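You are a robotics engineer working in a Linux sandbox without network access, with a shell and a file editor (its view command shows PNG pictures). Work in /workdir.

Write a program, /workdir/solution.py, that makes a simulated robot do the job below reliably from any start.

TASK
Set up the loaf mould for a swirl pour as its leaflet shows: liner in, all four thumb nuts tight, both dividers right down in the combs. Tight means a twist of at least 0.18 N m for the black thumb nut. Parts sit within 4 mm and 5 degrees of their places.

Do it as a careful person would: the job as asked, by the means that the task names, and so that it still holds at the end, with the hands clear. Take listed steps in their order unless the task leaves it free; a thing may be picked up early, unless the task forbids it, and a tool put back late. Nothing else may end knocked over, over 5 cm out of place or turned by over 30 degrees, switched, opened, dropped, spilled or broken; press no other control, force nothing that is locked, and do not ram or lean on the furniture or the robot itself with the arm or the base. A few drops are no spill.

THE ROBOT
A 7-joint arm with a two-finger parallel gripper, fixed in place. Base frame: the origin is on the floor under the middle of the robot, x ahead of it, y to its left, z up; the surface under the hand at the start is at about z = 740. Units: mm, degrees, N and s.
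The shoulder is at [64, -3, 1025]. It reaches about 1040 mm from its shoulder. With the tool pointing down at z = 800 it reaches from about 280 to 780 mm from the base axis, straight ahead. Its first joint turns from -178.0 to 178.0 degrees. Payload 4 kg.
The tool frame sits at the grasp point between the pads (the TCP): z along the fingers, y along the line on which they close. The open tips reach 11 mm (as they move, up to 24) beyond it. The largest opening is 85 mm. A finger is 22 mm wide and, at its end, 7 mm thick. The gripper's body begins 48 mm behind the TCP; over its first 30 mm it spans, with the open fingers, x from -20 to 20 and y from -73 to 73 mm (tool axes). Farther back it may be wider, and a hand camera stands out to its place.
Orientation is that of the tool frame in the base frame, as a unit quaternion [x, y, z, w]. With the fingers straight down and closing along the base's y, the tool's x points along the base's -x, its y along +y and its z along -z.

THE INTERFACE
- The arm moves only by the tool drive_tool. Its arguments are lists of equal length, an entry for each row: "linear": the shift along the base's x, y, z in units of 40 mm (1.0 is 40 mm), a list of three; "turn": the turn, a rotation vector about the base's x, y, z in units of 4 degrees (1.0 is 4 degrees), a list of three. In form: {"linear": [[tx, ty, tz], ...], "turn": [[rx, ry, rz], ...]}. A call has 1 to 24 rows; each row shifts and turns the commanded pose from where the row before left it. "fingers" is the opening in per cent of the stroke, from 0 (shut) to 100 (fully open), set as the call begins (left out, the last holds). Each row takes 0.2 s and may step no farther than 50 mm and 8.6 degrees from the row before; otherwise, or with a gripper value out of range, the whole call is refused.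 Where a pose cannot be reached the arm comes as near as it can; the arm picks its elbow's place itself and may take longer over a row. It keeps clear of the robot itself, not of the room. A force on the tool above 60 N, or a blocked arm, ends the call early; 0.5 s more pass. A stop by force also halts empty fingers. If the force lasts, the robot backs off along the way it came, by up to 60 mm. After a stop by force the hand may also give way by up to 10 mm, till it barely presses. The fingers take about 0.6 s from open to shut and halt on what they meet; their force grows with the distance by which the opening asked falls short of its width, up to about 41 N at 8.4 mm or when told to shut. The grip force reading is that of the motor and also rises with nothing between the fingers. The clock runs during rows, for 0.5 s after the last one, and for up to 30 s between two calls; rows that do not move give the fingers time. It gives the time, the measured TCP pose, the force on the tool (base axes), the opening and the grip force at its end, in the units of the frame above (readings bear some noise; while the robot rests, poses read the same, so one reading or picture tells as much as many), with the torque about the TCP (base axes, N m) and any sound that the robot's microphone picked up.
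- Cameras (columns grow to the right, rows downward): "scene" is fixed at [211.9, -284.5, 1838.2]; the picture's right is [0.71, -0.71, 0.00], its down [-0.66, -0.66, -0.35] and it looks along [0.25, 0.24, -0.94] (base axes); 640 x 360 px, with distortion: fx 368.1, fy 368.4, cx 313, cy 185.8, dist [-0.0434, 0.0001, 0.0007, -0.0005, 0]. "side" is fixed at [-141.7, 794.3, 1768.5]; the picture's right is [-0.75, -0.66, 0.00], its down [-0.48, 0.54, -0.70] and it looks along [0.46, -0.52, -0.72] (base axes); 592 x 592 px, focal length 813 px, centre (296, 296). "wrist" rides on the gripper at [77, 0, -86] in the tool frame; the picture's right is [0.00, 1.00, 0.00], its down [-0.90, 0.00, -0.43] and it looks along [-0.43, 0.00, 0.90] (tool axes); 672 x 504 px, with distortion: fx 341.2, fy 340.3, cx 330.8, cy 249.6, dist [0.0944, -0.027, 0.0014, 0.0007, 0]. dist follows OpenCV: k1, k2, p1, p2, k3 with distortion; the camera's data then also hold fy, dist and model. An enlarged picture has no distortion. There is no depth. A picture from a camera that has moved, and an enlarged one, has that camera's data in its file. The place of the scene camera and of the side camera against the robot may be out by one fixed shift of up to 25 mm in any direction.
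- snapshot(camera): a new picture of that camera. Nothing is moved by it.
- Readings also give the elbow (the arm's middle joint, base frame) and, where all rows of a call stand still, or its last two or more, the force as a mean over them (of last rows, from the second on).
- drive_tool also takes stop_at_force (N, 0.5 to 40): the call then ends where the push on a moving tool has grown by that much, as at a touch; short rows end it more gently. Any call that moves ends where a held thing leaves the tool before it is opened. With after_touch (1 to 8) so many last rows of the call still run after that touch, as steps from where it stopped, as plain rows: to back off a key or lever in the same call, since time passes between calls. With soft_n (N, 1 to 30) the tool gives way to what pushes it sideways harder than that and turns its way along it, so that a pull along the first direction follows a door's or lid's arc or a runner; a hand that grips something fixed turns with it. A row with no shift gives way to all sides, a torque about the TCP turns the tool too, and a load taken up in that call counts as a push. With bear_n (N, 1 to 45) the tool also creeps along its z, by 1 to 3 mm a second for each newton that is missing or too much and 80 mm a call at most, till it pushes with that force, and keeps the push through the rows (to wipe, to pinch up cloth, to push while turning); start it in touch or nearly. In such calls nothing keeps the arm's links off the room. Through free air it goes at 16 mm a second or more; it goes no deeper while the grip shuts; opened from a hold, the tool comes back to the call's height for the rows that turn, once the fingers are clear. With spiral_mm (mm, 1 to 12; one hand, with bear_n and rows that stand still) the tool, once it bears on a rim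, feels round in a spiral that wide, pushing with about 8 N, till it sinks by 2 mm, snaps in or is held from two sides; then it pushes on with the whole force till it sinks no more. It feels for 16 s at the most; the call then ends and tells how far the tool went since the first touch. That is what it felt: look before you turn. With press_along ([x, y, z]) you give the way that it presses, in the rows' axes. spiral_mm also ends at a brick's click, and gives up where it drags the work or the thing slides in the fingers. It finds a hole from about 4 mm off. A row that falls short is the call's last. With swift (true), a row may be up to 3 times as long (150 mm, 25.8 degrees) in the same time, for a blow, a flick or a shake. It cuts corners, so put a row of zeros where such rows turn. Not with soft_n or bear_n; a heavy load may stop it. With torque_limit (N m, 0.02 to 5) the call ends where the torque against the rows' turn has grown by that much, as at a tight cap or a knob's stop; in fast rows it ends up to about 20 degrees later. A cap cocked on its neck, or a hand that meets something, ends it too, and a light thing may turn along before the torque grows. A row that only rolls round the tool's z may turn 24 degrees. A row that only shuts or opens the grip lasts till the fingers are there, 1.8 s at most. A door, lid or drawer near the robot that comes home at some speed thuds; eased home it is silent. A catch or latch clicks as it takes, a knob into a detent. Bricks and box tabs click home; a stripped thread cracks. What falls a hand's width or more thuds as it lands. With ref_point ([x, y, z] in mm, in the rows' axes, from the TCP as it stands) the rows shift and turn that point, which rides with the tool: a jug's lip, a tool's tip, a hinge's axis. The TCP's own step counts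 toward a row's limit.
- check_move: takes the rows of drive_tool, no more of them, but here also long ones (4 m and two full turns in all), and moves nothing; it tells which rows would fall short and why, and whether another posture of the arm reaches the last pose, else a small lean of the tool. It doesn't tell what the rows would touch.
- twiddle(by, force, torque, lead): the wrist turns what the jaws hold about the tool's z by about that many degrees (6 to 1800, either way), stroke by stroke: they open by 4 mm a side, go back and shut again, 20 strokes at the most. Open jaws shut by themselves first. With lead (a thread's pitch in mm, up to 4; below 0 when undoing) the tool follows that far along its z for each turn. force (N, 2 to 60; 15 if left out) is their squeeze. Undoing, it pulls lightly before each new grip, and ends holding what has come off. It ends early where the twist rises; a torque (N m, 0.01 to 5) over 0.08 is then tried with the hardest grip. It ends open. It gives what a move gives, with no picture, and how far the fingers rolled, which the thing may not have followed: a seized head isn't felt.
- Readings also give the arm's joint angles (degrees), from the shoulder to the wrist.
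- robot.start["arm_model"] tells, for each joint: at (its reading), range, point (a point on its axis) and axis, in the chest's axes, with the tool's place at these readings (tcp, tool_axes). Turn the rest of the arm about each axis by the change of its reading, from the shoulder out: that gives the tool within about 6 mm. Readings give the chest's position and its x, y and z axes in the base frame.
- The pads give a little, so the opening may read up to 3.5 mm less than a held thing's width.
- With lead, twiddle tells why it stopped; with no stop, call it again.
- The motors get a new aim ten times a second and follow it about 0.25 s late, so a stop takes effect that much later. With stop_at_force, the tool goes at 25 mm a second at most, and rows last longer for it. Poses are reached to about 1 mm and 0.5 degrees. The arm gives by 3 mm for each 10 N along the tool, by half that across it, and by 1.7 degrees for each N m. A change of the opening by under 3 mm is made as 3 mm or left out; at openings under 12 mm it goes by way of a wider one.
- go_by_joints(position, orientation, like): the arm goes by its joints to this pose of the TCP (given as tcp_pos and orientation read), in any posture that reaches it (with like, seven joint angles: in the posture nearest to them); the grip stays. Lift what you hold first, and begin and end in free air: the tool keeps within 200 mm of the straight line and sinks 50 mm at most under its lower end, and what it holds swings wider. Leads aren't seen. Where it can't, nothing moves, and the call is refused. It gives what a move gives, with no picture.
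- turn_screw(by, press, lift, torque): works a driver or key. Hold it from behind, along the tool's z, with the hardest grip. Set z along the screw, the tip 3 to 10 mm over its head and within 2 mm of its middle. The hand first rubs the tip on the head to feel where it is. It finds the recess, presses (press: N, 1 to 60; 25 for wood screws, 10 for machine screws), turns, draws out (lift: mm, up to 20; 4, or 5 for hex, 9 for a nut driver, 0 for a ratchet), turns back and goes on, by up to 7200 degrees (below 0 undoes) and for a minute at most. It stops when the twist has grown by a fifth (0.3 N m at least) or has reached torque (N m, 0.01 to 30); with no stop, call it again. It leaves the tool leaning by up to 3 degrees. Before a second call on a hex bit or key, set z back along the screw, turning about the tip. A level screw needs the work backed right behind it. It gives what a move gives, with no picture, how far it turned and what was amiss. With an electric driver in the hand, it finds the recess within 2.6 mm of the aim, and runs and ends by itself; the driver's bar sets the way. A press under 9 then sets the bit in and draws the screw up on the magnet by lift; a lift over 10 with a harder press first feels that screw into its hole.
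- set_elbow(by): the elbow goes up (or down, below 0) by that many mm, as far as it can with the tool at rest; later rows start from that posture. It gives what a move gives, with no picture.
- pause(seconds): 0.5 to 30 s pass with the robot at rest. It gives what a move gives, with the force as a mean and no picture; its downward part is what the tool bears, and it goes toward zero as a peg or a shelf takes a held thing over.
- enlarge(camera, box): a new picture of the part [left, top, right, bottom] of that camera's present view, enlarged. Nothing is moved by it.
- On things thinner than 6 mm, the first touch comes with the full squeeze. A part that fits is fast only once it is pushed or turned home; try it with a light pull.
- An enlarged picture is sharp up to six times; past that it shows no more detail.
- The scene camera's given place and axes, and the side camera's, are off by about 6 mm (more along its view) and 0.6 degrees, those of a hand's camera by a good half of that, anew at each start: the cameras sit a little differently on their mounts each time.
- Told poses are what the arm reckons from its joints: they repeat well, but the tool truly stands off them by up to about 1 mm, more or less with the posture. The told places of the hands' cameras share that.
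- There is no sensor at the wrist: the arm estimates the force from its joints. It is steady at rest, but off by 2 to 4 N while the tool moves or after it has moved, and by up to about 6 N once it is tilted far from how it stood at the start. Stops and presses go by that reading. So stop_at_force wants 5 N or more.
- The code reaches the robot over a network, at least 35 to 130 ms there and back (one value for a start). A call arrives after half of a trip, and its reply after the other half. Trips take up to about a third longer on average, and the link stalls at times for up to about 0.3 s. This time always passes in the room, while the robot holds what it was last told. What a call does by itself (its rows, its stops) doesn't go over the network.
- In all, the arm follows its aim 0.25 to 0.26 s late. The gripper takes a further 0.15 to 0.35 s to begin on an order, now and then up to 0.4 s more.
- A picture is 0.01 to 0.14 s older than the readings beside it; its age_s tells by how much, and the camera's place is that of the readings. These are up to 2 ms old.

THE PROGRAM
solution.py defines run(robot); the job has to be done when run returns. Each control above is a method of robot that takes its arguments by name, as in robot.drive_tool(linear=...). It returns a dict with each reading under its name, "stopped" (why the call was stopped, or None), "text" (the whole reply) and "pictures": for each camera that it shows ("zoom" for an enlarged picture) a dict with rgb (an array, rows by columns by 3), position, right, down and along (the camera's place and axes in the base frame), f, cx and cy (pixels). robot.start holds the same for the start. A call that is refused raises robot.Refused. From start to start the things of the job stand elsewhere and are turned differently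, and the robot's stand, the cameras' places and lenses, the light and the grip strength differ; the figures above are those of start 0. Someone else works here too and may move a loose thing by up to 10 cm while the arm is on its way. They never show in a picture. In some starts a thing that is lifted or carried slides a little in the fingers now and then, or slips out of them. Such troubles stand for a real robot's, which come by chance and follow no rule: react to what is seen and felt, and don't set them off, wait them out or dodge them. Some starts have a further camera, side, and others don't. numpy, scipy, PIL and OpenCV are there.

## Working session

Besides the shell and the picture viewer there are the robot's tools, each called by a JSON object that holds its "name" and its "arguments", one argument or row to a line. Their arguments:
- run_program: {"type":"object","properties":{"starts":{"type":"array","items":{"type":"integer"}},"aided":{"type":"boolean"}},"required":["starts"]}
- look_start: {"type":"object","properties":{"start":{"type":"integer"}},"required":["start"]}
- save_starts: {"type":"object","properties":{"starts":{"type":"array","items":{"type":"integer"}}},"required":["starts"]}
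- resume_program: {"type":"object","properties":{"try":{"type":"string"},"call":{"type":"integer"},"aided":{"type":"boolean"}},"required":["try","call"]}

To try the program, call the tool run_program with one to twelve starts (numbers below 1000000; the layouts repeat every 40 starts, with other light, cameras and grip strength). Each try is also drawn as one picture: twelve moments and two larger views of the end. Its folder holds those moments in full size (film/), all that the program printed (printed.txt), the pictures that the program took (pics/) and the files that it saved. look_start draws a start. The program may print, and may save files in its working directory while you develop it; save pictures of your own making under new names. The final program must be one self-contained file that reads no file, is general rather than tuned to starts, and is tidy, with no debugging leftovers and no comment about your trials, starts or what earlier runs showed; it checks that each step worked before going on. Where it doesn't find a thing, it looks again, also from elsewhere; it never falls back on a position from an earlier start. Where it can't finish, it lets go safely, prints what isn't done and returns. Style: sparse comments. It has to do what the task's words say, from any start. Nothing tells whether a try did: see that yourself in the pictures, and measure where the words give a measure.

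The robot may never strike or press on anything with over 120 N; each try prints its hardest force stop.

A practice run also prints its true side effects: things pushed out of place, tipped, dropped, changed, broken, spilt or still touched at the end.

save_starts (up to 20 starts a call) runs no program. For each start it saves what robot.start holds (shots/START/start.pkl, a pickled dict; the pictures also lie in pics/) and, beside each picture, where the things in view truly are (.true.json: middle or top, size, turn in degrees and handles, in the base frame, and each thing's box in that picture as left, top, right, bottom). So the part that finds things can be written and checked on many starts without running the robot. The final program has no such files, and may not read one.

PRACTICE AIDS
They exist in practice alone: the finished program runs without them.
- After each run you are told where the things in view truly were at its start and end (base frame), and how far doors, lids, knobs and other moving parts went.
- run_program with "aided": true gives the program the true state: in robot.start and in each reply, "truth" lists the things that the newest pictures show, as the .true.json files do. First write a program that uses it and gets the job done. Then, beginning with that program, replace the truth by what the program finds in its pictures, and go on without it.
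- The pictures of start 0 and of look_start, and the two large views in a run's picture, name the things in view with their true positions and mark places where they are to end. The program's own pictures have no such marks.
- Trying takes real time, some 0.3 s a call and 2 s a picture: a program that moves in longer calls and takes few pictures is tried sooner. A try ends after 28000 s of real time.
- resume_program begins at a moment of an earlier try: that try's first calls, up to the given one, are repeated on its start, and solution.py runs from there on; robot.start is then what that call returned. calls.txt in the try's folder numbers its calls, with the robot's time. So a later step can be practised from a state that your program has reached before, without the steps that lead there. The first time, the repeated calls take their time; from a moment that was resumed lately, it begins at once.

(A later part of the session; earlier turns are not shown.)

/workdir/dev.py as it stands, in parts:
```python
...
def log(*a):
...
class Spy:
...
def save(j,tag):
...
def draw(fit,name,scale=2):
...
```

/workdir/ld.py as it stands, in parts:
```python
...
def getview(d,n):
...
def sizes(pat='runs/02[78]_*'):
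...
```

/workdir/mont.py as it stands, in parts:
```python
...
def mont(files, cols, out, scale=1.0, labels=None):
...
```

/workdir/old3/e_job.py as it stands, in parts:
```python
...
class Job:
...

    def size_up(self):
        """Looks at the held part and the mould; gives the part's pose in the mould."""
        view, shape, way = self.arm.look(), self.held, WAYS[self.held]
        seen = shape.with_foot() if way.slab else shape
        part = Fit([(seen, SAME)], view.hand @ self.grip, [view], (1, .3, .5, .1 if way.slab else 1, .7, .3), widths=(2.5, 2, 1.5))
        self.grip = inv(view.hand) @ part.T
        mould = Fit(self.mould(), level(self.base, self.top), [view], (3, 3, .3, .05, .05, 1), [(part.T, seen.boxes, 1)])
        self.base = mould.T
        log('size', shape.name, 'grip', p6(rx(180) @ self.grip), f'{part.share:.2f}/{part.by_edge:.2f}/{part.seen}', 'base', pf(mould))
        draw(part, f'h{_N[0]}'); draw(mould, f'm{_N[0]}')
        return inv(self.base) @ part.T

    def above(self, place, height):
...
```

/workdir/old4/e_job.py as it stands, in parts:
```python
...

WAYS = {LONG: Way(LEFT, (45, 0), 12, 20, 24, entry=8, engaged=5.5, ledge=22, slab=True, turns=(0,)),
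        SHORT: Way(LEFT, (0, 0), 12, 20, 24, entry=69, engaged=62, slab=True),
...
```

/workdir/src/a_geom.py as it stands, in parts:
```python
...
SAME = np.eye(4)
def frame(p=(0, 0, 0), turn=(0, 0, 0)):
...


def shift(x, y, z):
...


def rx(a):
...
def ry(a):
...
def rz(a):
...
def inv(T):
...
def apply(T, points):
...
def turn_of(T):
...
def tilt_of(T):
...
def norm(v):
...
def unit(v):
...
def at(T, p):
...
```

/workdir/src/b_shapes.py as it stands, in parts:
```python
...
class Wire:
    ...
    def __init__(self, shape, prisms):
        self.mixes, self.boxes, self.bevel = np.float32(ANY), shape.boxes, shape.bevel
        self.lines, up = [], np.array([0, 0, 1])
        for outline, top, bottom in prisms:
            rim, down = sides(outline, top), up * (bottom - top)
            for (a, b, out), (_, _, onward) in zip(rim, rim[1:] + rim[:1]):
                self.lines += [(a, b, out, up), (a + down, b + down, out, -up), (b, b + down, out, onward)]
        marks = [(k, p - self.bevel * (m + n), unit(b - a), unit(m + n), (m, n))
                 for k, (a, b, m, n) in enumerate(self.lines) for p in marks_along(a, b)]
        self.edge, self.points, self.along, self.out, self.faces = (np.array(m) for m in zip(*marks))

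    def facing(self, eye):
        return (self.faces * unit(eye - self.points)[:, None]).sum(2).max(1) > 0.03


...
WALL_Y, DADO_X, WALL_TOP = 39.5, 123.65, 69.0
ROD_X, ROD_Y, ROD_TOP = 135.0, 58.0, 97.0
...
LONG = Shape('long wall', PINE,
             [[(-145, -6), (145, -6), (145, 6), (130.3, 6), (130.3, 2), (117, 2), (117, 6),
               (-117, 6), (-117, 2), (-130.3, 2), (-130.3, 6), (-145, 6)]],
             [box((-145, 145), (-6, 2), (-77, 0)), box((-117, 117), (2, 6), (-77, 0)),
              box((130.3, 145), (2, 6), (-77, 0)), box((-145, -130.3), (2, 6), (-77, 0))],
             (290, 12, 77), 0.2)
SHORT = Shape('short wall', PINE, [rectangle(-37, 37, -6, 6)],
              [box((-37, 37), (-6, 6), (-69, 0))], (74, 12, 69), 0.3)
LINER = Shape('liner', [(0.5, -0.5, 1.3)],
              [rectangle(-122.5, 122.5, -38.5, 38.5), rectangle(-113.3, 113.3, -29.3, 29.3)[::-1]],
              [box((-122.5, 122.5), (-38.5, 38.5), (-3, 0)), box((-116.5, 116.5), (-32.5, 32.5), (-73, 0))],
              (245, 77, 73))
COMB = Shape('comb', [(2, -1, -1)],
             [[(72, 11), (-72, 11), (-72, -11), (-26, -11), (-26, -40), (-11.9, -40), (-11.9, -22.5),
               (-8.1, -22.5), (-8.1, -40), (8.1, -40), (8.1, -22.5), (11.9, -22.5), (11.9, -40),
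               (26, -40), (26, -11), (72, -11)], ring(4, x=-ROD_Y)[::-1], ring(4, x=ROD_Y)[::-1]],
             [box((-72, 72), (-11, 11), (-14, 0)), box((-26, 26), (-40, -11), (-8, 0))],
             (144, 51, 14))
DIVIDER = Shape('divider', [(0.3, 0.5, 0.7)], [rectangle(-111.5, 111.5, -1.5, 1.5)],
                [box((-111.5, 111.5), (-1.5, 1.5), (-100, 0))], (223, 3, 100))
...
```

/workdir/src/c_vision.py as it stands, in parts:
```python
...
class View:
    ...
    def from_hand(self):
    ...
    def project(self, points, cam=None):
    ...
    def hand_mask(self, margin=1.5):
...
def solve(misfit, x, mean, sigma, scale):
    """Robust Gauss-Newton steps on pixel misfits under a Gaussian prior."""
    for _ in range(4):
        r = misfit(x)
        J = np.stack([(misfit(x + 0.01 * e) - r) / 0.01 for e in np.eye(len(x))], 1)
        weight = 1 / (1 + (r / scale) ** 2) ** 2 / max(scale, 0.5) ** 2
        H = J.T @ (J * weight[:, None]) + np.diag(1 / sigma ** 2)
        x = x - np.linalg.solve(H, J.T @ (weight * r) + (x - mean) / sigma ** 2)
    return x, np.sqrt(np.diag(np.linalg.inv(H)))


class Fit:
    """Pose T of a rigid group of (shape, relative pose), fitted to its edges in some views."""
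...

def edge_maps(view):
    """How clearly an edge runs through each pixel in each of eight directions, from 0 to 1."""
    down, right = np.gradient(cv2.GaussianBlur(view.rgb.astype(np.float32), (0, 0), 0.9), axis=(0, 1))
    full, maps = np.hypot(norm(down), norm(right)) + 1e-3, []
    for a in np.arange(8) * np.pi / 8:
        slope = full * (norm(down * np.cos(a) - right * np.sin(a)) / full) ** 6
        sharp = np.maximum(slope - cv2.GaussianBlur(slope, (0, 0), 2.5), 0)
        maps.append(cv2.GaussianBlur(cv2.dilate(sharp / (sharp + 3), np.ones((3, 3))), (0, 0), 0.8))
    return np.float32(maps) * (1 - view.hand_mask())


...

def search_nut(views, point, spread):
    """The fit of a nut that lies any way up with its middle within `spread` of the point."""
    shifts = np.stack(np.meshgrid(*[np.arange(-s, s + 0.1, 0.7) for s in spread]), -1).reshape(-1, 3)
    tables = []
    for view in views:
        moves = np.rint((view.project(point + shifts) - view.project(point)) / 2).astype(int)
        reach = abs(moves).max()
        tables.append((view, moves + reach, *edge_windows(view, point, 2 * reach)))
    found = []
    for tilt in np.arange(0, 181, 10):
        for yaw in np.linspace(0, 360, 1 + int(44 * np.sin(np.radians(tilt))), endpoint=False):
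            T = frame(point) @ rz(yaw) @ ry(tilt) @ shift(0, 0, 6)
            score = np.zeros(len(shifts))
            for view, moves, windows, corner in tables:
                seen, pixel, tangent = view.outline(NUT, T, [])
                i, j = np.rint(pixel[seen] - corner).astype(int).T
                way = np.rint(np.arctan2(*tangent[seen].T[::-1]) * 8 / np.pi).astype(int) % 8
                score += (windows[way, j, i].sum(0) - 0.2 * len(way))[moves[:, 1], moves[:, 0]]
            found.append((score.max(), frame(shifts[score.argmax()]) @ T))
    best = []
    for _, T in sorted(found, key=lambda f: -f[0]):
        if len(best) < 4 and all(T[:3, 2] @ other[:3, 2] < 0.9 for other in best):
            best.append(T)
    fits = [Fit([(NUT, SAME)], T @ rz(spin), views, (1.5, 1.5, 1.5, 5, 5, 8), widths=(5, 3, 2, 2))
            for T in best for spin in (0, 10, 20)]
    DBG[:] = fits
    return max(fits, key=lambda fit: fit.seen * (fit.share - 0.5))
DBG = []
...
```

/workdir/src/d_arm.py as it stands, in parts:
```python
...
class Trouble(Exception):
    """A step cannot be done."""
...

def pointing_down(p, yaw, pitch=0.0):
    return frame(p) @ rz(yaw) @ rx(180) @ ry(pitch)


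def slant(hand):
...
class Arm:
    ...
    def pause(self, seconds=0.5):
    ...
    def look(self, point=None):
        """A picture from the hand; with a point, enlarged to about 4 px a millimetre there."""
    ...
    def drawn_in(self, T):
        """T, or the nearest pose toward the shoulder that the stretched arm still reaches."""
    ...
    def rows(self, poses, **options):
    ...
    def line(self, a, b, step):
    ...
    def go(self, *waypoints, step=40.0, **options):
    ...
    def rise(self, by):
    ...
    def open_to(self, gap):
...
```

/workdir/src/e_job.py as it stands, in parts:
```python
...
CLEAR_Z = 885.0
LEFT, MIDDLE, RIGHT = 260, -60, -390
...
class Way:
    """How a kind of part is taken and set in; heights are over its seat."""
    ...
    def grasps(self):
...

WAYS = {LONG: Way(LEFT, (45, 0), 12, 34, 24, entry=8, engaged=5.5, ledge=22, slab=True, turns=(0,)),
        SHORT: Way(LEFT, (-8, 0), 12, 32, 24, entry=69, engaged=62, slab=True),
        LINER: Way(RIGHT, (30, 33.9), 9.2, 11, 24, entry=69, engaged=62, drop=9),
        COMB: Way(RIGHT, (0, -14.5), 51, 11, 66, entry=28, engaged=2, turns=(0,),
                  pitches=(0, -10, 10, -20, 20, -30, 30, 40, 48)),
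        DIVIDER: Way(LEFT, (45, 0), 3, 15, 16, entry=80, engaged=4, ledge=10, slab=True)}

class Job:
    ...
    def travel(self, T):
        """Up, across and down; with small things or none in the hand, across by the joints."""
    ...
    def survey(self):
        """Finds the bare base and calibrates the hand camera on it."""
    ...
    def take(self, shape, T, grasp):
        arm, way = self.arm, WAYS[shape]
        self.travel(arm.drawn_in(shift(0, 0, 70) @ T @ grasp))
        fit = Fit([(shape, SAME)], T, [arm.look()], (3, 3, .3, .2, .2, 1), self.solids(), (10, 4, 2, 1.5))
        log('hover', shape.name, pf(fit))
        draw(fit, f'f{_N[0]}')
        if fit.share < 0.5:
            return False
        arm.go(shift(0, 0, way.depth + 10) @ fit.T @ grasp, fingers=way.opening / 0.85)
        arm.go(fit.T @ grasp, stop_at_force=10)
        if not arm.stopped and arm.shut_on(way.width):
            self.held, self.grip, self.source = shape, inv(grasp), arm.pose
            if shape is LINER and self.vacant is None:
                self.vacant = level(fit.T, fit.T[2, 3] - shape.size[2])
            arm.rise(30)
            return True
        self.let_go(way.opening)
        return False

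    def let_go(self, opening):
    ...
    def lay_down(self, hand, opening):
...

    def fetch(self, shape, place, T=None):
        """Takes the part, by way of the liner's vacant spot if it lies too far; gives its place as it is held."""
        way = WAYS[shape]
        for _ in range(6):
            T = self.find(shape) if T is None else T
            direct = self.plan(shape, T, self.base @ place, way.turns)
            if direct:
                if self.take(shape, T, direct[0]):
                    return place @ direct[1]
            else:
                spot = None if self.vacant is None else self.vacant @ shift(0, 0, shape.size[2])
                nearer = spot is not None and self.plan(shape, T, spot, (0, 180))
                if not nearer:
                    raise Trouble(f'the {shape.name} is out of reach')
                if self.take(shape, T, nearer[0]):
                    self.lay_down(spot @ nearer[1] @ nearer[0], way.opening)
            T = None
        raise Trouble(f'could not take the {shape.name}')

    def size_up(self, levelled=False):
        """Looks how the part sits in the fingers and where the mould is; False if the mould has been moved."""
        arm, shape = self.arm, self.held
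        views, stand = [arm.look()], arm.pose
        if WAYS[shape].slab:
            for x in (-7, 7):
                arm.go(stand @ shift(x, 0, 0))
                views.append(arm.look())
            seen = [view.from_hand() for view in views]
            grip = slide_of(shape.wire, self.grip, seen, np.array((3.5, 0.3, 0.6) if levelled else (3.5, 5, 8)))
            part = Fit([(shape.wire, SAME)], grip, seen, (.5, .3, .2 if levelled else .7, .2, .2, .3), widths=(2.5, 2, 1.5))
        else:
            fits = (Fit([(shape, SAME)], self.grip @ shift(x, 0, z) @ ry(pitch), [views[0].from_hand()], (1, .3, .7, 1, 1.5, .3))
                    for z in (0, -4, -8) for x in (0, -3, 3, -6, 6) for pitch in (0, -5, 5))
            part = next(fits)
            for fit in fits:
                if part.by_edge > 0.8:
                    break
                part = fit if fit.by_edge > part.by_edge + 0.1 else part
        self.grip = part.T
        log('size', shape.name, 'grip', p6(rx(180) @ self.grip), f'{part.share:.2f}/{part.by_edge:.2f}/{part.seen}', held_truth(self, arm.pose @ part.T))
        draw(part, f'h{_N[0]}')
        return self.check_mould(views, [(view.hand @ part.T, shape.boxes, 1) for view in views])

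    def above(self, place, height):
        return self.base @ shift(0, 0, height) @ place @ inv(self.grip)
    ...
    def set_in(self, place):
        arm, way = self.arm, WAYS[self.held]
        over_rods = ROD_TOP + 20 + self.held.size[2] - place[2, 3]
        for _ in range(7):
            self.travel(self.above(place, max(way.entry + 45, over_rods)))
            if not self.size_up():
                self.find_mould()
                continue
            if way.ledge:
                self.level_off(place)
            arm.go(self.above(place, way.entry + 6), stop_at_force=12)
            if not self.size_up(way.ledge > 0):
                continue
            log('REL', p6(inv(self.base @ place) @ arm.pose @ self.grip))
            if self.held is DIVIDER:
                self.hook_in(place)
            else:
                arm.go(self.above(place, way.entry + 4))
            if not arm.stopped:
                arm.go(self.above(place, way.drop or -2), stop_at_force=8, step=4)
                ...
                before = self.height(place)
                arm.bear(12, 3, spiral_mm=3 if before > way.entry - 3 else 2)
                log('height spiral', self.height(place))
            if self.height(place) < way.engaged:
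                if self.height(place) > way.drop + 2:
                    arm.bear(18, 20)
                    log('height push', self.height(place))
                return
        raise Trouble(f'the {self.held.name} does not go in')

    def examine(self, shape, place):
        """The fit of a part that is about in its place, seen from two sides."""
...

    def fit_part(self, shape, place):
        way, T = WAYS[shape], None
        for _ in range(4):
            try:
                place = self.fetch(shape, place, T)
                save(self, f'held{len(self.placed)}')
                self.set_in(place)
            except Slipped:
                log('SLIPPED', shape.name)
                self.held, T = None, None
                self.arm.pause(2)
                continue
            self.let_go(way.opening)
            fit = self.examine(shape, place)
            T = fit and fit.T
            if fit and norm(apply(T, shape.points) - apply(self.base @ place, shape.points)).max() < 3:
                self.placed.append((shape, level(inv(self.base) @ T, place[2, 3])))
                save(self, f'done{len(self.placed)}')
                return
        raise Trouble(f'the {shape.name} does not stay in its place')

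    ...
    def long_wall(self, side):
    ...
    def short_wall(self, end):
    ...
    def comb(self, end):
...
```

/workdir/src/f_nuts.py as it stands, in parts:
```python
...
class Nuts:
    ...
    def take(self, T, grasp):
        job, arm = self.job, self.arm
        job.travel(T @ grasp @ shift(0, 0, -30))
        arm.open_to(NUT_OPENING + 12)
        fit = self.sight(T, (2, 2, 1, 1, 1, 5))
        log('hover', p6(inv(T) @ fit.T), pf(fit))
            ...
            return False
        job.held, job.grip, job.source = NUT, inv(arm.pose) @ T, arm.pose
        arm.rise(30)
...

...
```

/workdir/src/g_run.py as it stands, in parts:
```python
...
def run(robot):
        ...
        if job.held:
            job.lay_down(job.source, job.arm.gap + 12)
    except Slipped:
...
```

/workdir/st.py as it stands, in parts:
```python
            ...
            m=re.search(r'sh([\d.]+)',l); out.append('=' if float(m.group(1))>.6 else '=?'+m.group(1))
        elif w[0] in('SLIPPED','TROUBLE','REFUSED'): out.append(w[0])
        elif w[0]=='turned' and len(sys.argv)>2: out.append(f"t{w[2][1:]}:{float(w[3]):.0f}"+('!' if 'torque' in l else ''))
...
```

```bash
cd /workdir && python3 st.py 029; for s in 25 47 50 53 45; do echo == $s; grep -B1 SLIPPED runs/029_start$s/log.txt | grep drive| sed 's/^ *[0-9]* //' | cut -c1-190; done; for s in 25 50 45; do echo == $s; grep -E " size |ledge|height" runs/029_start$s/log.txt | sed 's/^ *[0-9]* //; s/  */ /g' | cut -c1-130 | head -$([ $s = 45 ] && echo 200 || echo 24) | tail -24; done
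```

```text
3 |LO -2 = |LO -1 = |LO -2 = |LO -2 = |SH -0 = |SH -0 = |LI 10 = |CO -0 = |CO 27 s7 s-2 = |DI 2 p3 = |DI 3 p3 = |DI 3 p3 = |DI
25 |LO SLIPPED |LO -3 = |LO TROUBLE
45 |LO -0 = |LO -2 = |LO 3 p3 = |SH -0 = |SH 66 s-2 = |LI 9 = |CO 8 s-1 = |CO SLIPPED |CO -0 = |DI 25 3 p2 = |DI 3 p2 = |DI 23 26 26 25 28 31 30 TROUBLE
47 |LO 0 = |LO 5 p5 = |LO 7 s2 p2 = |SH 1 = |SH 64 s64 -0 = |LI SLIPPED TROUBLE
50 |LO 0 = |LO -1 = |SH 52 p25 |SH TROUBLE
53 |LO -0 = |LO 0 = |SH 0 = |SH -0 = |LI 9 = |CO |CO -0 = |CO -0 = |DI 2 p2 = |DI 6 3 p3 = |DI 63 2 = |DI
== 25
#59    . drive 24 [ -0.28  -0.07 -93.61] {'stop_at_force': 8} t 88.0 p 530.2 -77.0 899.3 F -0.6 -0.3 -1.8 M -0.03 -0.22 0.1 g 0.0 18.2 j -11 32 -14 95 24 56 76 stopped in row 9: the held thi
== 47
#294    . drive 2 [  0.58   4.71 -42.9 ] {'stop_at_force': 12} t 412.0 p 564.5 49.7 931.4 F 0.7 -0.4 2.7 M -0.09 0.04 0.05 g 0.0 24.3 j -8 35 -24 83 15 66 71 stopped in row 2: the held thing
== 50
== 53
== 45
#328    . drive 16 [-63.58 461.53 121.91] {} t 489.2 p 623.2 -441.8 911.4 F 0.2 1.2 0.0 M -0.32 0.13 -0.13 g 0.0 17.4 j -41 60 1 34 -8 79 42 stopped in row 4: the held thing left the tool; t
== 25
#57 size long wall grip [-41.9 0.58 -15.83][ 0.21 -12.38 -0.61] 0.58/0.70/171 TRUTH [-6.2 0.5 27. ] tilt 1/12.3 yaw 90.0
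#84 size long wall grip [-42.75 0.81 -17.08][ 0.17 -11.92 -0.7 ] 0.62/0.82/174 TRUTH [-5. 0. 28.3] tilt 0/11.8 yaw 90.0
#86 ledge 60.18468549506483
#96 size long wall grip [-20.81 0.64 -76.63][ 0.25 -13.93 -0.62] 0.18/0.25/339 TRUTH [-32.3 19.9 0.9] tilt 0/1.9 yaw 91.0
#98 height -2.5702358075517253
== 50
#53 size long wall grip [-44.68 0.27 4.58][-0.32 -2.19 -0.07] 0.89/0.95/198 TRUTH [0.7 0.4 2.1] tilt 2/2.1 yaw 94.0
#56 ledge -2.5568232084652607
#66 size long wall grip [-44.56 -0.08 7.28][-0.21 -2.15 0.08] 0.87/0.80/204 TRUTH [ 0.6 0.9 -0.5] tilt 0/0.4 yaw 94.0
#68 height 0.06549109807507136
#100 size long wall grip [-46.76 0.09 0.23][-0.41 -3.88 0.04] 0.98/0.96/144 TRUTH [-0.6 0.4 3.2] tilt 4/4.2 yaw -86.0
#103 ledge -3.194801811761394
#113 size long wall grip [-46.65 0.27 2.5 ][-0.26 -3.71 -0.05] 0.83/0.79/153 TRUTH [-0.3 -0.6 1. ] tilt 0/0.2 yaw -85.0
#115 height -0.8568608064007179
#147 size short wall grip [8. 0.34 0.06][-18.22 -0.19 178.89] 0.52/0.58/180 TRUTH [5. 0.3 8.8] tilt 0/11.7 yaw -87.0
#156 size short wall grip [ 0.79 1.14 -10.26][ 4.8 -0.29 -179.79] 0.62/0.70/180 TRUTH [-6.7 1.4 18.5] tilt 12/8.5 yaw -86.0
#158 height 52.01049147829595
#159 height push 25.313474693692726
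#191 size short wall grip [ 7.44 -0.3 3.32][ -0.38 -0.1 179.77] 0.61/0.56/174 TRUTH [-1.4 -0.1 5.1] tilt 1/0.9 yaw -87.0
== 45
#520 size divider grip [-45.16 0.23 -11.59][ 0.06 -5.16 0.14] 0.52/0.56/162 TRUTH [-16.4 0.7 23.3] tilt 23/6.0 yaw -90.0
#522 ledge -10.222500567613167
#532 size divider grip [-44.82 0.15 -12.26][-0.04 -6.24 -0.1 ] 0.60/0.60/162 TRUTH [-17. 0.8 24.2] tilt 29/1.1 yaw -91.0
#535 height 26.108765568104133
#544 size divider grip [-43.18 0.24 -15.56][ -0.17 -10.59 0.08] 0.52/0.57/162 TRUTH [-20.7 0.3 28.4] tilt 30/4.4 yaw -90.0
#546 ledge -10.102381872450678
#556 size divider grip [-42.97 0.34 -15.84][ -0.21 -10.99 0.07] 0.60/0.58/162 TRUTH [-20.8 0.7 29.7] tilt 35/0.4 yaw -90.0
#559 height 26.289653506696112
#568 size divider grip [-46.13 0.34 -6.21][-0.29 1.02 -0.17] 0.33/0.54/153 TRUTH [-12.8 1. 15.4] tilt 35/11.9 yaw -91.0
#570 ledge -10.31998220978582
#580 size divider grip [-46.18 0.41 -5.69][-0.49 1.75 -0.18] 0.60/0.69/123 TRUTH [-12.1 0.8 14.7] tilt 23/1.2 yaw -90.0
#583 height 24.854212158974875
#592 size divider grip [-45.78 0.4 -8.54][-0.45 -2.15 0.02] 0.49/0.58/162 TRUTH [-14.9 0.7 19.5] tilt 22/4.3 yaw -90.0
#594 ledge -10.730484704938192
#604 size divider grip [-45.89 0.25 -8.42][ 0.02 -1.94 0.29] 0.66/0.60/162 TRUTH [-14.2 1. 19.2] tilt 26/0.6 yaw -90.0
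#607 height 28.27513260972563
#616 size divider grip [-46.24 0.09 -5.49][0.06 2.59 0.19] 0.61/0.62/69 TRUTH [-11.7 1. 14.7] tilt 26/4.3 yaw -91.0
#618 ledge -9.913022034404037
#628 size divider grip [-46.23 0.01 -5.36][0.1 2.72 0.23] 0.60/0.61/63 TRUTH [-11.3 0.7 15. ] tilt 21/0.2 yaw -91.0
#631 height 30.602801364929036
#640 size divider grip [-46.14 -0.14 -9.33][ 0.45 -1.01 0.39] 0.44/0.60/162 TRUTH [-14. 0.4 19.3] tilt 21/3.6 yaw -90.0
#642 ledge -9.779841814117617
#652 size divider grip [-46.17 -0.31 -9.21][ 1.11 -0.71 0.52] 0.56/0.63/162 TRUTH [-13.7 0.6 18.9] tilt 25/0.4 yaw -91.0
#655 height 30.137787327158577
```

```bash
cd /workdir && grep -E " size div|ledge|height" runs/029_start45/log.txt | sed 's/^ *[0-9]* //; s/  */ /g' | cut -c1-130 | awk '/size div/{f=1} f' | head -18; python3 -c "
import cv2,mont
ims=[cv2.imread('runs/029_start50/'+f)[:, 500:850] for f in ('h147_0.jpg','h147_2.jpg')]+[cv2.imread('runs/029_start25/h57_0.jpg')[:,500:850]]
import glob
for n in sorted(glob.glob('runs/029_start45/h*_0.jpg'),key=lambda s:int(s.split('/h')[1].split('_')[0])):
    k=int(n.split('/h')[1].split('_')[0])
    if 490<k<521: ims.append(cv2.imread(n)[:,500:850]); print(k)
mont.mont(ims,6,'v/a.png',.85)"
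```

```text
#384 size divider grip [-38.82 0.04 -15.3 ][ 0. -0.03 0.13] 0.96/0.97/51 TRUTH [-2.8 -0.8 1.3] tilt 4/0.3 yaw -90.0
#386 ledge 12.220074161730508
#396 size divider grip [-37.36 -0.13 -27.4 ][ 0. -0.48 0.14] 0.65/0.71/51 TRUTH [-3.7 -0.5 10.4] tilt 5/0.4 yaw -90.0
#399 height 24.810751486158836
#408 size divider grip [-46.39 0. -15.24][-0.16 -6.01 0.13] 1.00/1.00/162 TRUTH [ 0.1 -0.8 -1.9] tilt 6/5.6 yaw -90.0
#410 ledge 0.3413763365234388
#420 size divider grip [-46.42 0.11 -15.43][-0.27 -6.01 0.08] 1.00/1.00/162 TRUTH [ 1. -0.3 -2.3] tilt 1/0.5 yaw -91.0
#423 height 2.5211960644520843
#424 height push 2.318170027616347
#455 size divider grip [-46.27 0.18 -10.12][-0.1 -0.31 0.03] 1.00/1.00/162 TRUTH [ 0.5 -0.2 1.4] tilt 0/0.6 yaw -90.0
#457 ledge -2.4545793180122075
#467 size divider grip [-46.09 0.21 -7.55][-0.16 -0.16 0.02] 1.00/1.00/162 TRUTH [ 0.8 -1. -1.9] tilt 0/0.2 yaw -90.0
#470 height 2.570894085698029
#471 height push 2.3737154027723903
#496 size divider grip [-46.26 0.2 -8.67][0.03 0.07 0.06] 1.00/1.00/162 TRUTH [ 0. 0.2 -0.5] tilt 0/0.3 yaw -90.0
#498 ledge -0.4317407326390139
#508 size divider grip [-39.73 0.26 -7.71][0.03 0.6 0.05] 1.00/1.00/51 TRUTH [-2.9 -0. -8.2] tilt 3/0.6 yaw -90.0
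#511 height 23.265203264373355
496
508
520
```

View /workdir/v/a.png

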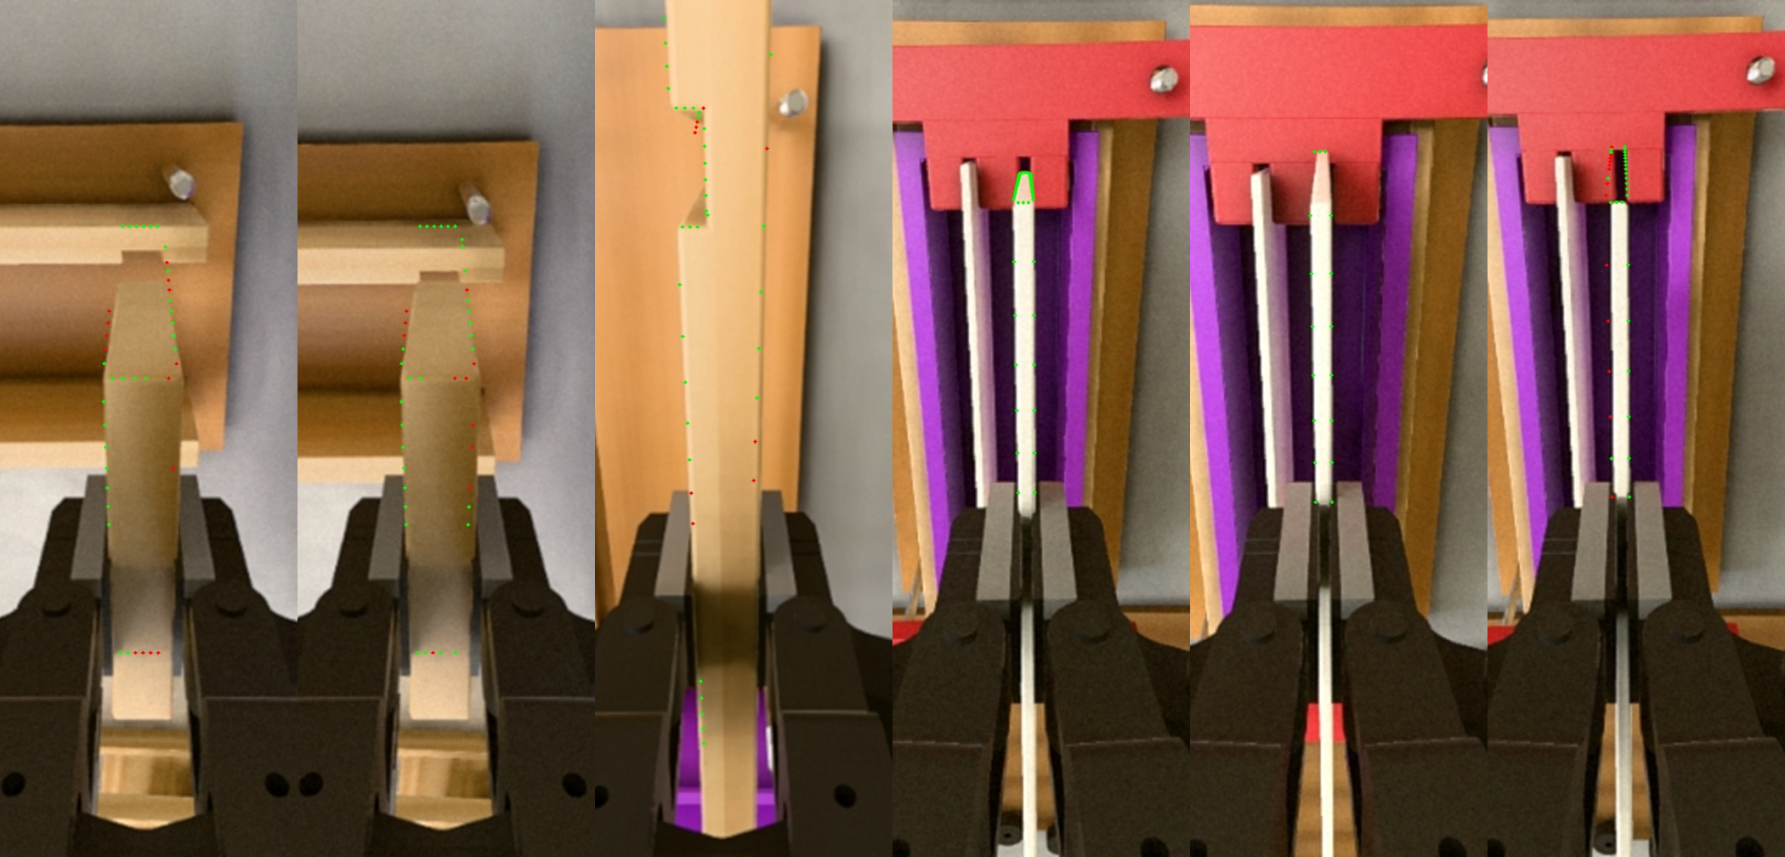

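```bash
cd /workdir && python3 - <<'E'
s=open('src/c_vision.py').read()
old=s[s.index('def edge_maps('):s.index('def search_nut(')]
new='''def edge_maps(view, margin=1.5):
    """How clearly an edge runs through each pixel in each of eight directions, from 0 to 1; NaN on the hand."""
    down, right = np.gradient(cv2.GaussianBlur(view.rgb.astype(np.float32), (0, 0), 0.9), axis=(0, 1))
    full, maps = np.hypot(norm(down), norm(right)) + 1e-3, []
    for a in np.arange(8) * np.pi / 8:
        slope = full * (norm(down * np.cos(a) - right * np.sin(a)) / full) ** 6
        sharp = np.maximum(slope - cv2.GaussianBlur(slope, (0, 0), 2.5), 0)
        maps.append(cv2.GaussianBlur(cv2.dilate(sharp / (sharp + 3), np.ones((3, 3))), (0, 0), 0.8))
    return np.where(view.hand_mask(margin), np.nan, maps).astype(np.float32)


def evidence(view, maps, points, along):
    """The maps' values where edges through these points would show, or NaN, and the edges' lengths in px."""
    pixel = view.project(points)
    tangent = view.project(points + along) - pixel
    way = np.rint(np.arctan2(tangent[..., 1], tangent[..., 0]) * 8 / np.pi).astype(int) % 8
    inside = view.inside(pixel, 2)
    i, j = np.moveaxis(np.rint(pixel * inside[..., None]).astype(int), -1, 0)
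    return np.where(inside, maps[way, j, i], np.nan), norm(tangent)


def support(wire, poses, view, maps, par, marks=slice(None)):
    """For each pose, by how much the edges that would show are clearer than `par`."""
    turns, places = poses[:, :3, :3], poses[:, None, :3, 3]
    sight = unit((view.cam[:3, 3] - places) @ turns - wire.points[marks])
    shows = np.einsum('nmk,mfk->nmf', sight, wire.faces[marks]).max(2) > 0.03
    turned = [vectors[marks] @ turns.transpose(0, 2, 1) for vectors in (wire.points, wire.along)]
    value, length = evidence(view, maps, turned[0] + places, turned[1])
    return np.nansum((value - par) * shows * np.minimum(length * wire.spacing[marks], 4), 1)


def slide_of(wire, grip, views):
    """Where a slab has slid to in the jaws, by those of its edges that stay put between views from the hand."""
    maps = np.min([edge_maps(view, -3) for view in views], 0)
    corners = abs(wire.along[:, 1]) > 0.9
    slides = np.array([[shift(x, 0, z) for x in np.arange(-12, 12.1, 0.5)] for z in range(-16, 17)])
    poses, costs = [], []
    for pitch in np.r_[-36:-10, -10:10:0.5, 10:37]:
        tried = slides @ ry(pitch) @ grip
        cost = 0.5 * (norm(slides[..., :3, 3]) + abs(pitch))
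        worth = support(wire, tried.reshape(-1, 4, 4), views[0], maps, 0.2, corners).reshape(cost.shape) - cost
        best = np.arange(len(tried)), worth.argmax(1)
        poses.append(tried[best])
        costs.append(cost[best])
    poses = np.array([shift(0, y, 0) @ rx(roll) for y in (-.4, 0, .4) for roll in (-.5, 0, .5)])[:, None] @ np.concatenate(poses)
    worth = np.array([support(wire, some, views[0], maps, 0.3) - np.concatenate(costs) for some in poses])
    DBG[:] = [worth.max(), maps]
    return poses[np.unravel_index(worth.argmax(), worth.shape)]


'''
s=s.replace(old,new)
open('src/c_vision.py','w').write(s)
s=open('src/b_shapes.py').read()
s=s.replace('''        self.edge, self.points, self.along, self.out, self.faces = (np.array(m) for m in zip(*marks))

    def facing(self, eye):
        return (self.faces''','''        self.edge, self.points, self.along, self.out, self.faces = (np.array(m) for m in zip(*marks))
        self.spacing = (np.array([norm(b - a) for a, b, _, _ in self.lines]) / np.bincount(self.edge))[self.edge]

    def facing(self, eye):
        return (self.faces''')
open('src/b_shapes.py','w').write(s)
E
cat > t8.py <<'E'
from ld import *
import sys
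SH={s.name:s for s in (LONG,SHORT,DIVIDER)}
name=sys.argv[1]; rows=[x for x in sizes(sys.argv[2]) if x[2]==name]; shape=SH[name]
ims=[]; out=[]
for b in rows:
    vs=[getview(b[0],b[1]-k) for k in (6,3,0)]
    G=[g for g in WAYS[shape].grasps()]; e2=rx(180)@frame(b[3],b[4])
    g=min((inv(g) for g in G),key=lambda g:norm(turn_of(inv(g)@e2)))
    c=(0,0,-shape.size[2]/2); tr=apply(e2,np.array(c)+b[5])
    hv=[v.from_hand() for v in vs]; t=time.time()
    T=slide_of(shape.wire,g,hv); t=time.time()-t
    f=Fit([(shape.wire,SAME)],T,hv,(.5,.3,.7,.2,.3,.3),widths=(2.5,2,1.5))
    err=tr-apply(f.T,c); sl=f.T@inv(g); bad=abs(err[0])>1.6 or abs(tilt_of(vs[-1].hand@f.T)-b[6])>1.2
    out.append(err)
    if bad: print(b[0][5:],b[1],f'sc{DBG[0]:.0f} sh{f.share:.2f} slide',sl[:3,3].round(1),turn_of(sl).round(1),'err',err.round(1),f'tilt {b[6]}/{tilt_of(vs[-1].hand@f.T):.1f}')
print(len(out),np.median(abs(np.array(out)),0),t)
E
(python3 t8.py "short wall" 'runs/029*' > v/o1.txt &  python3 t8.py "divider" 'runs/029*' > v/o2.txt; wait); cat v/o1.txt v/o2.txt
```

```text
21 [0.33 0.3  0.58] 3.1095242500305176
029_start45 520 sc85 sh0.78 slide [-2.2 -0.3 11.9] [0.1 0.5 0. ] err [-12.4  -0.5 -31.7] tilt 23/1.4
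029_start45 532 sc81 sh0.69 slide [-1.4 -0.3  1.4] [-0.5  2.8  0.2] err [-15.5  -1.1 -22.9] tilt 29/2.5
029_start45 544 sc79 sh0.70 slide [-2.  -0.3 14. ] [-0.1  9.6  0.1] err [-23.1  -0.2 -39.2] tilt 30/3.5
029_start45 556 sc77 sh0.53 slide [-2.  -0.3 13.3] [0.8 9.2 0.1] err [-22.5   0.3 -39.1] tilt 35/1.7
029_start45 568 sc77 sh0.60 slide [-2.  -0.3 11.9] [ 0.5 -2.5  0.1] err [-10.   -0.3 -28.4] tilt 35/13.4
029_start45 580 sc86 sh0.56 slide [-2.3 -0.4 14.8] [-0.  -1.9  0.1] err [-10.1  -0.5 -31.7] tilt 23/1.3
029_start45 592 sc83 sh0.78 slide [-2.3 -0.4 15. ] [-0.3 -2.2  0.2] err [-10.   -0.6 -32.8] tilt 22/0.2
029_start45 604 sc93 sh0.74 slide [-2.2 -0.2 10.8] [ 0.6  2.2 -0. ] err [-14.2  -0.4 -31.9] tilt 26/1.0
029_start45 616 sc82 sh0.68 slide [-2.1 -0.3 10.5] [0.8 0.5 0.1] err [-12.9   0.1 -29.8] tilt 26/1.3
029_start45 628 sc82 sh1.00 slide [-1.9 -0.3 11.9] [-0.  -3.   0.1] err [ -9.2  -0.3 -28.8] tilt 21/0.4
029_start45 640 sc82 sh0.51 slide [-2.2 -0.3 11.1] [0.7 2.  0.2] err [-14.5   0.8 -31.5] tilt 21/4.6
029_start45 652 sc83 sh0.61 slide [-1.9 -0.3 11. ] [ 0.5 -2.5  0.1] err [-10.    0.1 -27.6] tilt 25/3.6
029_start53 351 sc119 sh0.76 slide [-1.1  0.5 15.1] [0.2 0.6 0. ] err [  2.1  -0.8 -15.5] tilt 1/0.3
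36 [1.32 0.37 8.89] 2.6783385276794434
```

```bash
cd /workdir && cat > t9.py <<'E'
from ld import *
import sys
SH={s.name:s for s in (LONG,SHORT,DIVIDER)}
for name in SH:
  shape=SH[name]; res=[]
  for b in [x for x in sizes('runs/029*') if x[2]==name and x[6]<=1 and norm(x[5])<2.5]:
    v=getview(b[0],b[1]).from_hand(); T=rx(180)@frame(b[3],b[4])@shift(0,0,b[5][2])
    f=Fit([(shape.wire,SAME)],T,[v],(.5,.3,.01,.2,.1,.3),widths=(2.5,2,1.5))
    _,pts,pix,nor=f.marks[0]; q=v.project(apply(f.T,pts)); e=((pix-q)*nor).sum(1)
    top=(abs(pts[:,2])<1)&(abs(abs(pts[:,1])-shape.size[1]/2)<.6)
    per=((v.project(apply(f.T,pts+np.c_[0*e,np.sign(pts[:,1]),0*e]))-q)*nor).sum(1)
    res.append(np.median((e/per)[top]))
  print(name,shape.bevel,np.round(res,2))
E
python3 t9.py
```

```text
long wall 0.2 [-0.02  0.01  0.06  0.11  0.13 -0.02  0.05  0.02]
short wall 0.3 [0.17 0.34 0.17 0.1  0.27 0.15 0.1  0.   0.31 0.06]
divider 0.0 [0.36 0.23 0.19 0.13 0.04 0.07 0.03 0.08 0.09 0.07 0.05 0.08 0.07]/workdir/t9.py:12: RuntimeWarning: divide by zero encountered in divide
  res.append(np.median((e/per)[top]))
```

```bash
cd /workdir && python3 - <<'E'
s=open('src/c_vision.py').read()
s=s.replace("    corners = abs(wire.along[:, 1]) > 0.9\n","    ahead = apply(grip, wire.points)[:, 0] > -45\n    corners = ahead & (abs(wire.along[:, 1]) > 0.9)\n")
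s=s.replace("support(wire, some, views[0], maps, 0.3) -","support(wire, some, views[0], maps, 0.3, ahead) -")
open('src/c_vision.py','w').write(s)

s=open('src/d_arm.py').read()
s=s.replace('''def pointing_down(''','''class Askew(Exception):
    """The held part sits so badly in the fingers that it has to be taken afresh."""


def pointing_down(''')
open('src/d_arm.py','w').write(s)

s=open('src/e_job.py').read()
s=s.replace("LONG: Way(LEFT, (45, 0), 12, 34,","LONG: Way(LEFT, (45, 0), 12, 20,").replace("SHORT: Way(LEFT, (-8, 0), 12, 32,","SHORT: Way(LEFT, (-5, 0), 12, 20,").replace("entry=80, engaged=4","entry=80, engaged=8")
old=s[s.index('    def size_up('):s.index('        else:\n            fits = (Fit')]
new='''    def size_up(self):
        """Looks how the part sits in the fingers and where the mould is; False if the mould has been moved."""
        arm, shape = self.arm, self.held
        views, stand = [arm.look()], arm.pose
        if WAYS[shape].slab:
            for way in (-1, 1):
                arm.go(stand @ shift(7 * way, 3 * way, 0), stop_at_force=10)
                views.append(arm.look())
            seen = [view.from_hand() for view in views]
            part = Fit([(shape.wire, SAME)], slide_of(shape.wire, self.grip, seen), seen, (.5, .3, .3, .2, .3, .3),
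                       widths=(2.5, 2, 1.5))
'''
s=s.replace(old,new)
s=s.replace('''        draw(part, f'h{_N[0]}')
''','''        draw(part, f'h{_N[0]}')
        if WAYS[shape].slab and (part.share < 0.7 or slant(self.grip) > 5.5):
            raise Askew
''')
s=s.replace("if not self.size_up(way.ledge > 0):","if not self.size_up():")
s=s.replace('''                return
        raise Trouble(f'the {self.held.name} does not go in')
''','''                return
            if way.slab:
                break
        raise Askew
''')
s=s.replace("        for _ in range(7):\n            self.travel(self.above(place, max","        for _ in range(4):\n            self.travel(self.above(place, max")
s=s.replace("self.held, self.grip, self.source = shape, inv(grasp), arm.pose\n","self.held, self.grip, self.source = shape, inv(grasp), fit.T\n")
s=s.replace('''    def fetch(''','''    def put_back(self):
        """Lowers the held part to where it came from and lets it settle between the fingers."""
        self.travel(shift(0, 0, 60) @ self.source @ inv(self.grip))
        self.arm.go(shift(0, 0, -5) @ self.source @ inv(self.grip), stop_at_force=10, step=4)
        self.arm.open_to(self.arm.gap + 4)
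        self.let_go(self.arm.gap + 9)

    def fetch(''')
old=s[s.index('    def fit_part('):s.index('            self.let_go(way.opening)\n            fit = self.examine')]
new='''    def fit_part(self, shape, place):
        way, T = WAYS[shape], None
        for _ in range(5):
            try:
                place = self.fetch(shape, place, T)
                save(self, f'held{len(self.placed)}')
                try:
                    self.set_in(place)
                except Askew:
                    log('ASKEW')
                    self.put_back()
                    T = None
                    continue
            except Slipped:
                log('SLIPPED', shape.name)
                self.held, T = None, None
                self.arm.pause(2)
                continue
'''
s=s.replace(old,new)
open('src/e_job.py','w').write(s)
s=open('src/f_nuts.py').read()
s=s.replace("NUT, inv(arm.pose) @ T, arm.pose","NUT, inv(arm.pose) @ T, T")
open('src/f_nuts.py','w').write(s)
s=open('src/g_run.py').read()
s=s.replace("job.lay_down(job.source, job.arm.gap + 12)","job.put_back()")
open('src/g_run.py','w').write(s)
s=open('st.py').read()
s=s.replace("'REFUSED')","'REFUSED','ASKEW','DROP')")
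open('st.py','w').write(s)
E
cat > e16.py <<'E'
def around(job,c):
    views=[]
    for dx,dy in ((-70,-120),(70,-120),(0,0),(70,120),(-70,120)):
        job.travel(job.arm.drawn_in(pointing_down((c[0]+dx,c[1]+dy,1040),0,22)))
        views.append(job.arm.look())
    return views
def drop(job,shape,place,rng):
    arm=job.arm; way=WAYS[shape]
    place=job.fetch(shape,place)
    T=job.above(place,max(way.entry+45,ROD_TOP+20+shape.size[2]-place[2,3]))
    z=CLEAR_Z+max(shape.size[2],25)
    up,over=[arm.drawn_in(at(P,(*P[:2,3],max(P[2,3],z)))) for P in (arm.pose,T)]
    poses=[arm.pose]
    for W in (up,over,T): poses+=arm.line(poses[-1],W,40)
    k=int(rng.integers(2,len(poses)))
    try:
        arm.rows(poses[1:k+1]); arm.least_gap=0
        arm.rows((poses[k+1:k+4]+[poses[-1]]*3)[:3] if k+3>=len(poses) else poses[k+1:k+4],fingers=float(min(100,(arm.gap+12)/.85)))
    except Slipped: pass
    job.held=None; arm.pause(2); arm.rise(60)
    c=(arm.pose[:2,3]+job.source[:2,3]*0+0); c[0]=np.clip(c[0]-20,420,580)
    views=around(job,c); tr=arm.robot.truth
    log('DROP',shape.name,k,len(poses),c,[v.n for v in views])
    pickle.dump(dict(shape=shape.name,c=c,views=[v.n for v in views],truth=tr,base=job.base,source=job.source,placed=[(s.name,T) for s,T in job.placed]),open(f'drop{_N[0]:04d}.pkl','wb'))
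def run(robot):
    robot=Spy(robot); job=Job(robot); arm=job.arm
    rng=np.random.default_rng(int(abs(robot.start['pictures']['wrist']['rgb'].astype(int).sum())))
    LW=lambda s: shift(0,s*WALL_Y,WALL_TOP)@rz(90+90*s)
    P={LONG:LW(1),SHORT:shift(DADO_X,0,69)@rz(90),LINER:shift(0,0,73),COMB:shift(ROD_X,0,83)@rz(-90),DIVIDER:shift(0,10,103)}
    steps=[lambda:job.long_wall(-1),lambda:job.long_wall(1),lambda:job.short_wall(-1),lambda:job.short_wall(1),job.liner,lambda:job.comb(-1),lambda:job.comb(1)]
    k,drops=[(0,[LONG,COMB,SHORT]),(1,[LONG,LINER,DIVIDER]),(2,[SHORT,LINER,DIVIDER]),(3,[SHORT,COMB,DIVIDER]),(4,[LINER,DIVIDER,COMB]),(5,[COMB,DIVIDER]),(0,[LONG,LINER,LONG]),(1,[LONG,COMB,SHORT])][rng.integers(8)]
    try:
        job.survey()
        for s in steps[:k]: s()
        for shape in drops:
            try: drop(job,shape,P[shape],rng)
            except Trouble as e: log('TROUBLE',repr(e))
    except (Trouble,Slipped) as e: log('TROUBLE',repr(e)); print(repr(e))
E
./mk.sh e16.py
```

```text
(no output)
```

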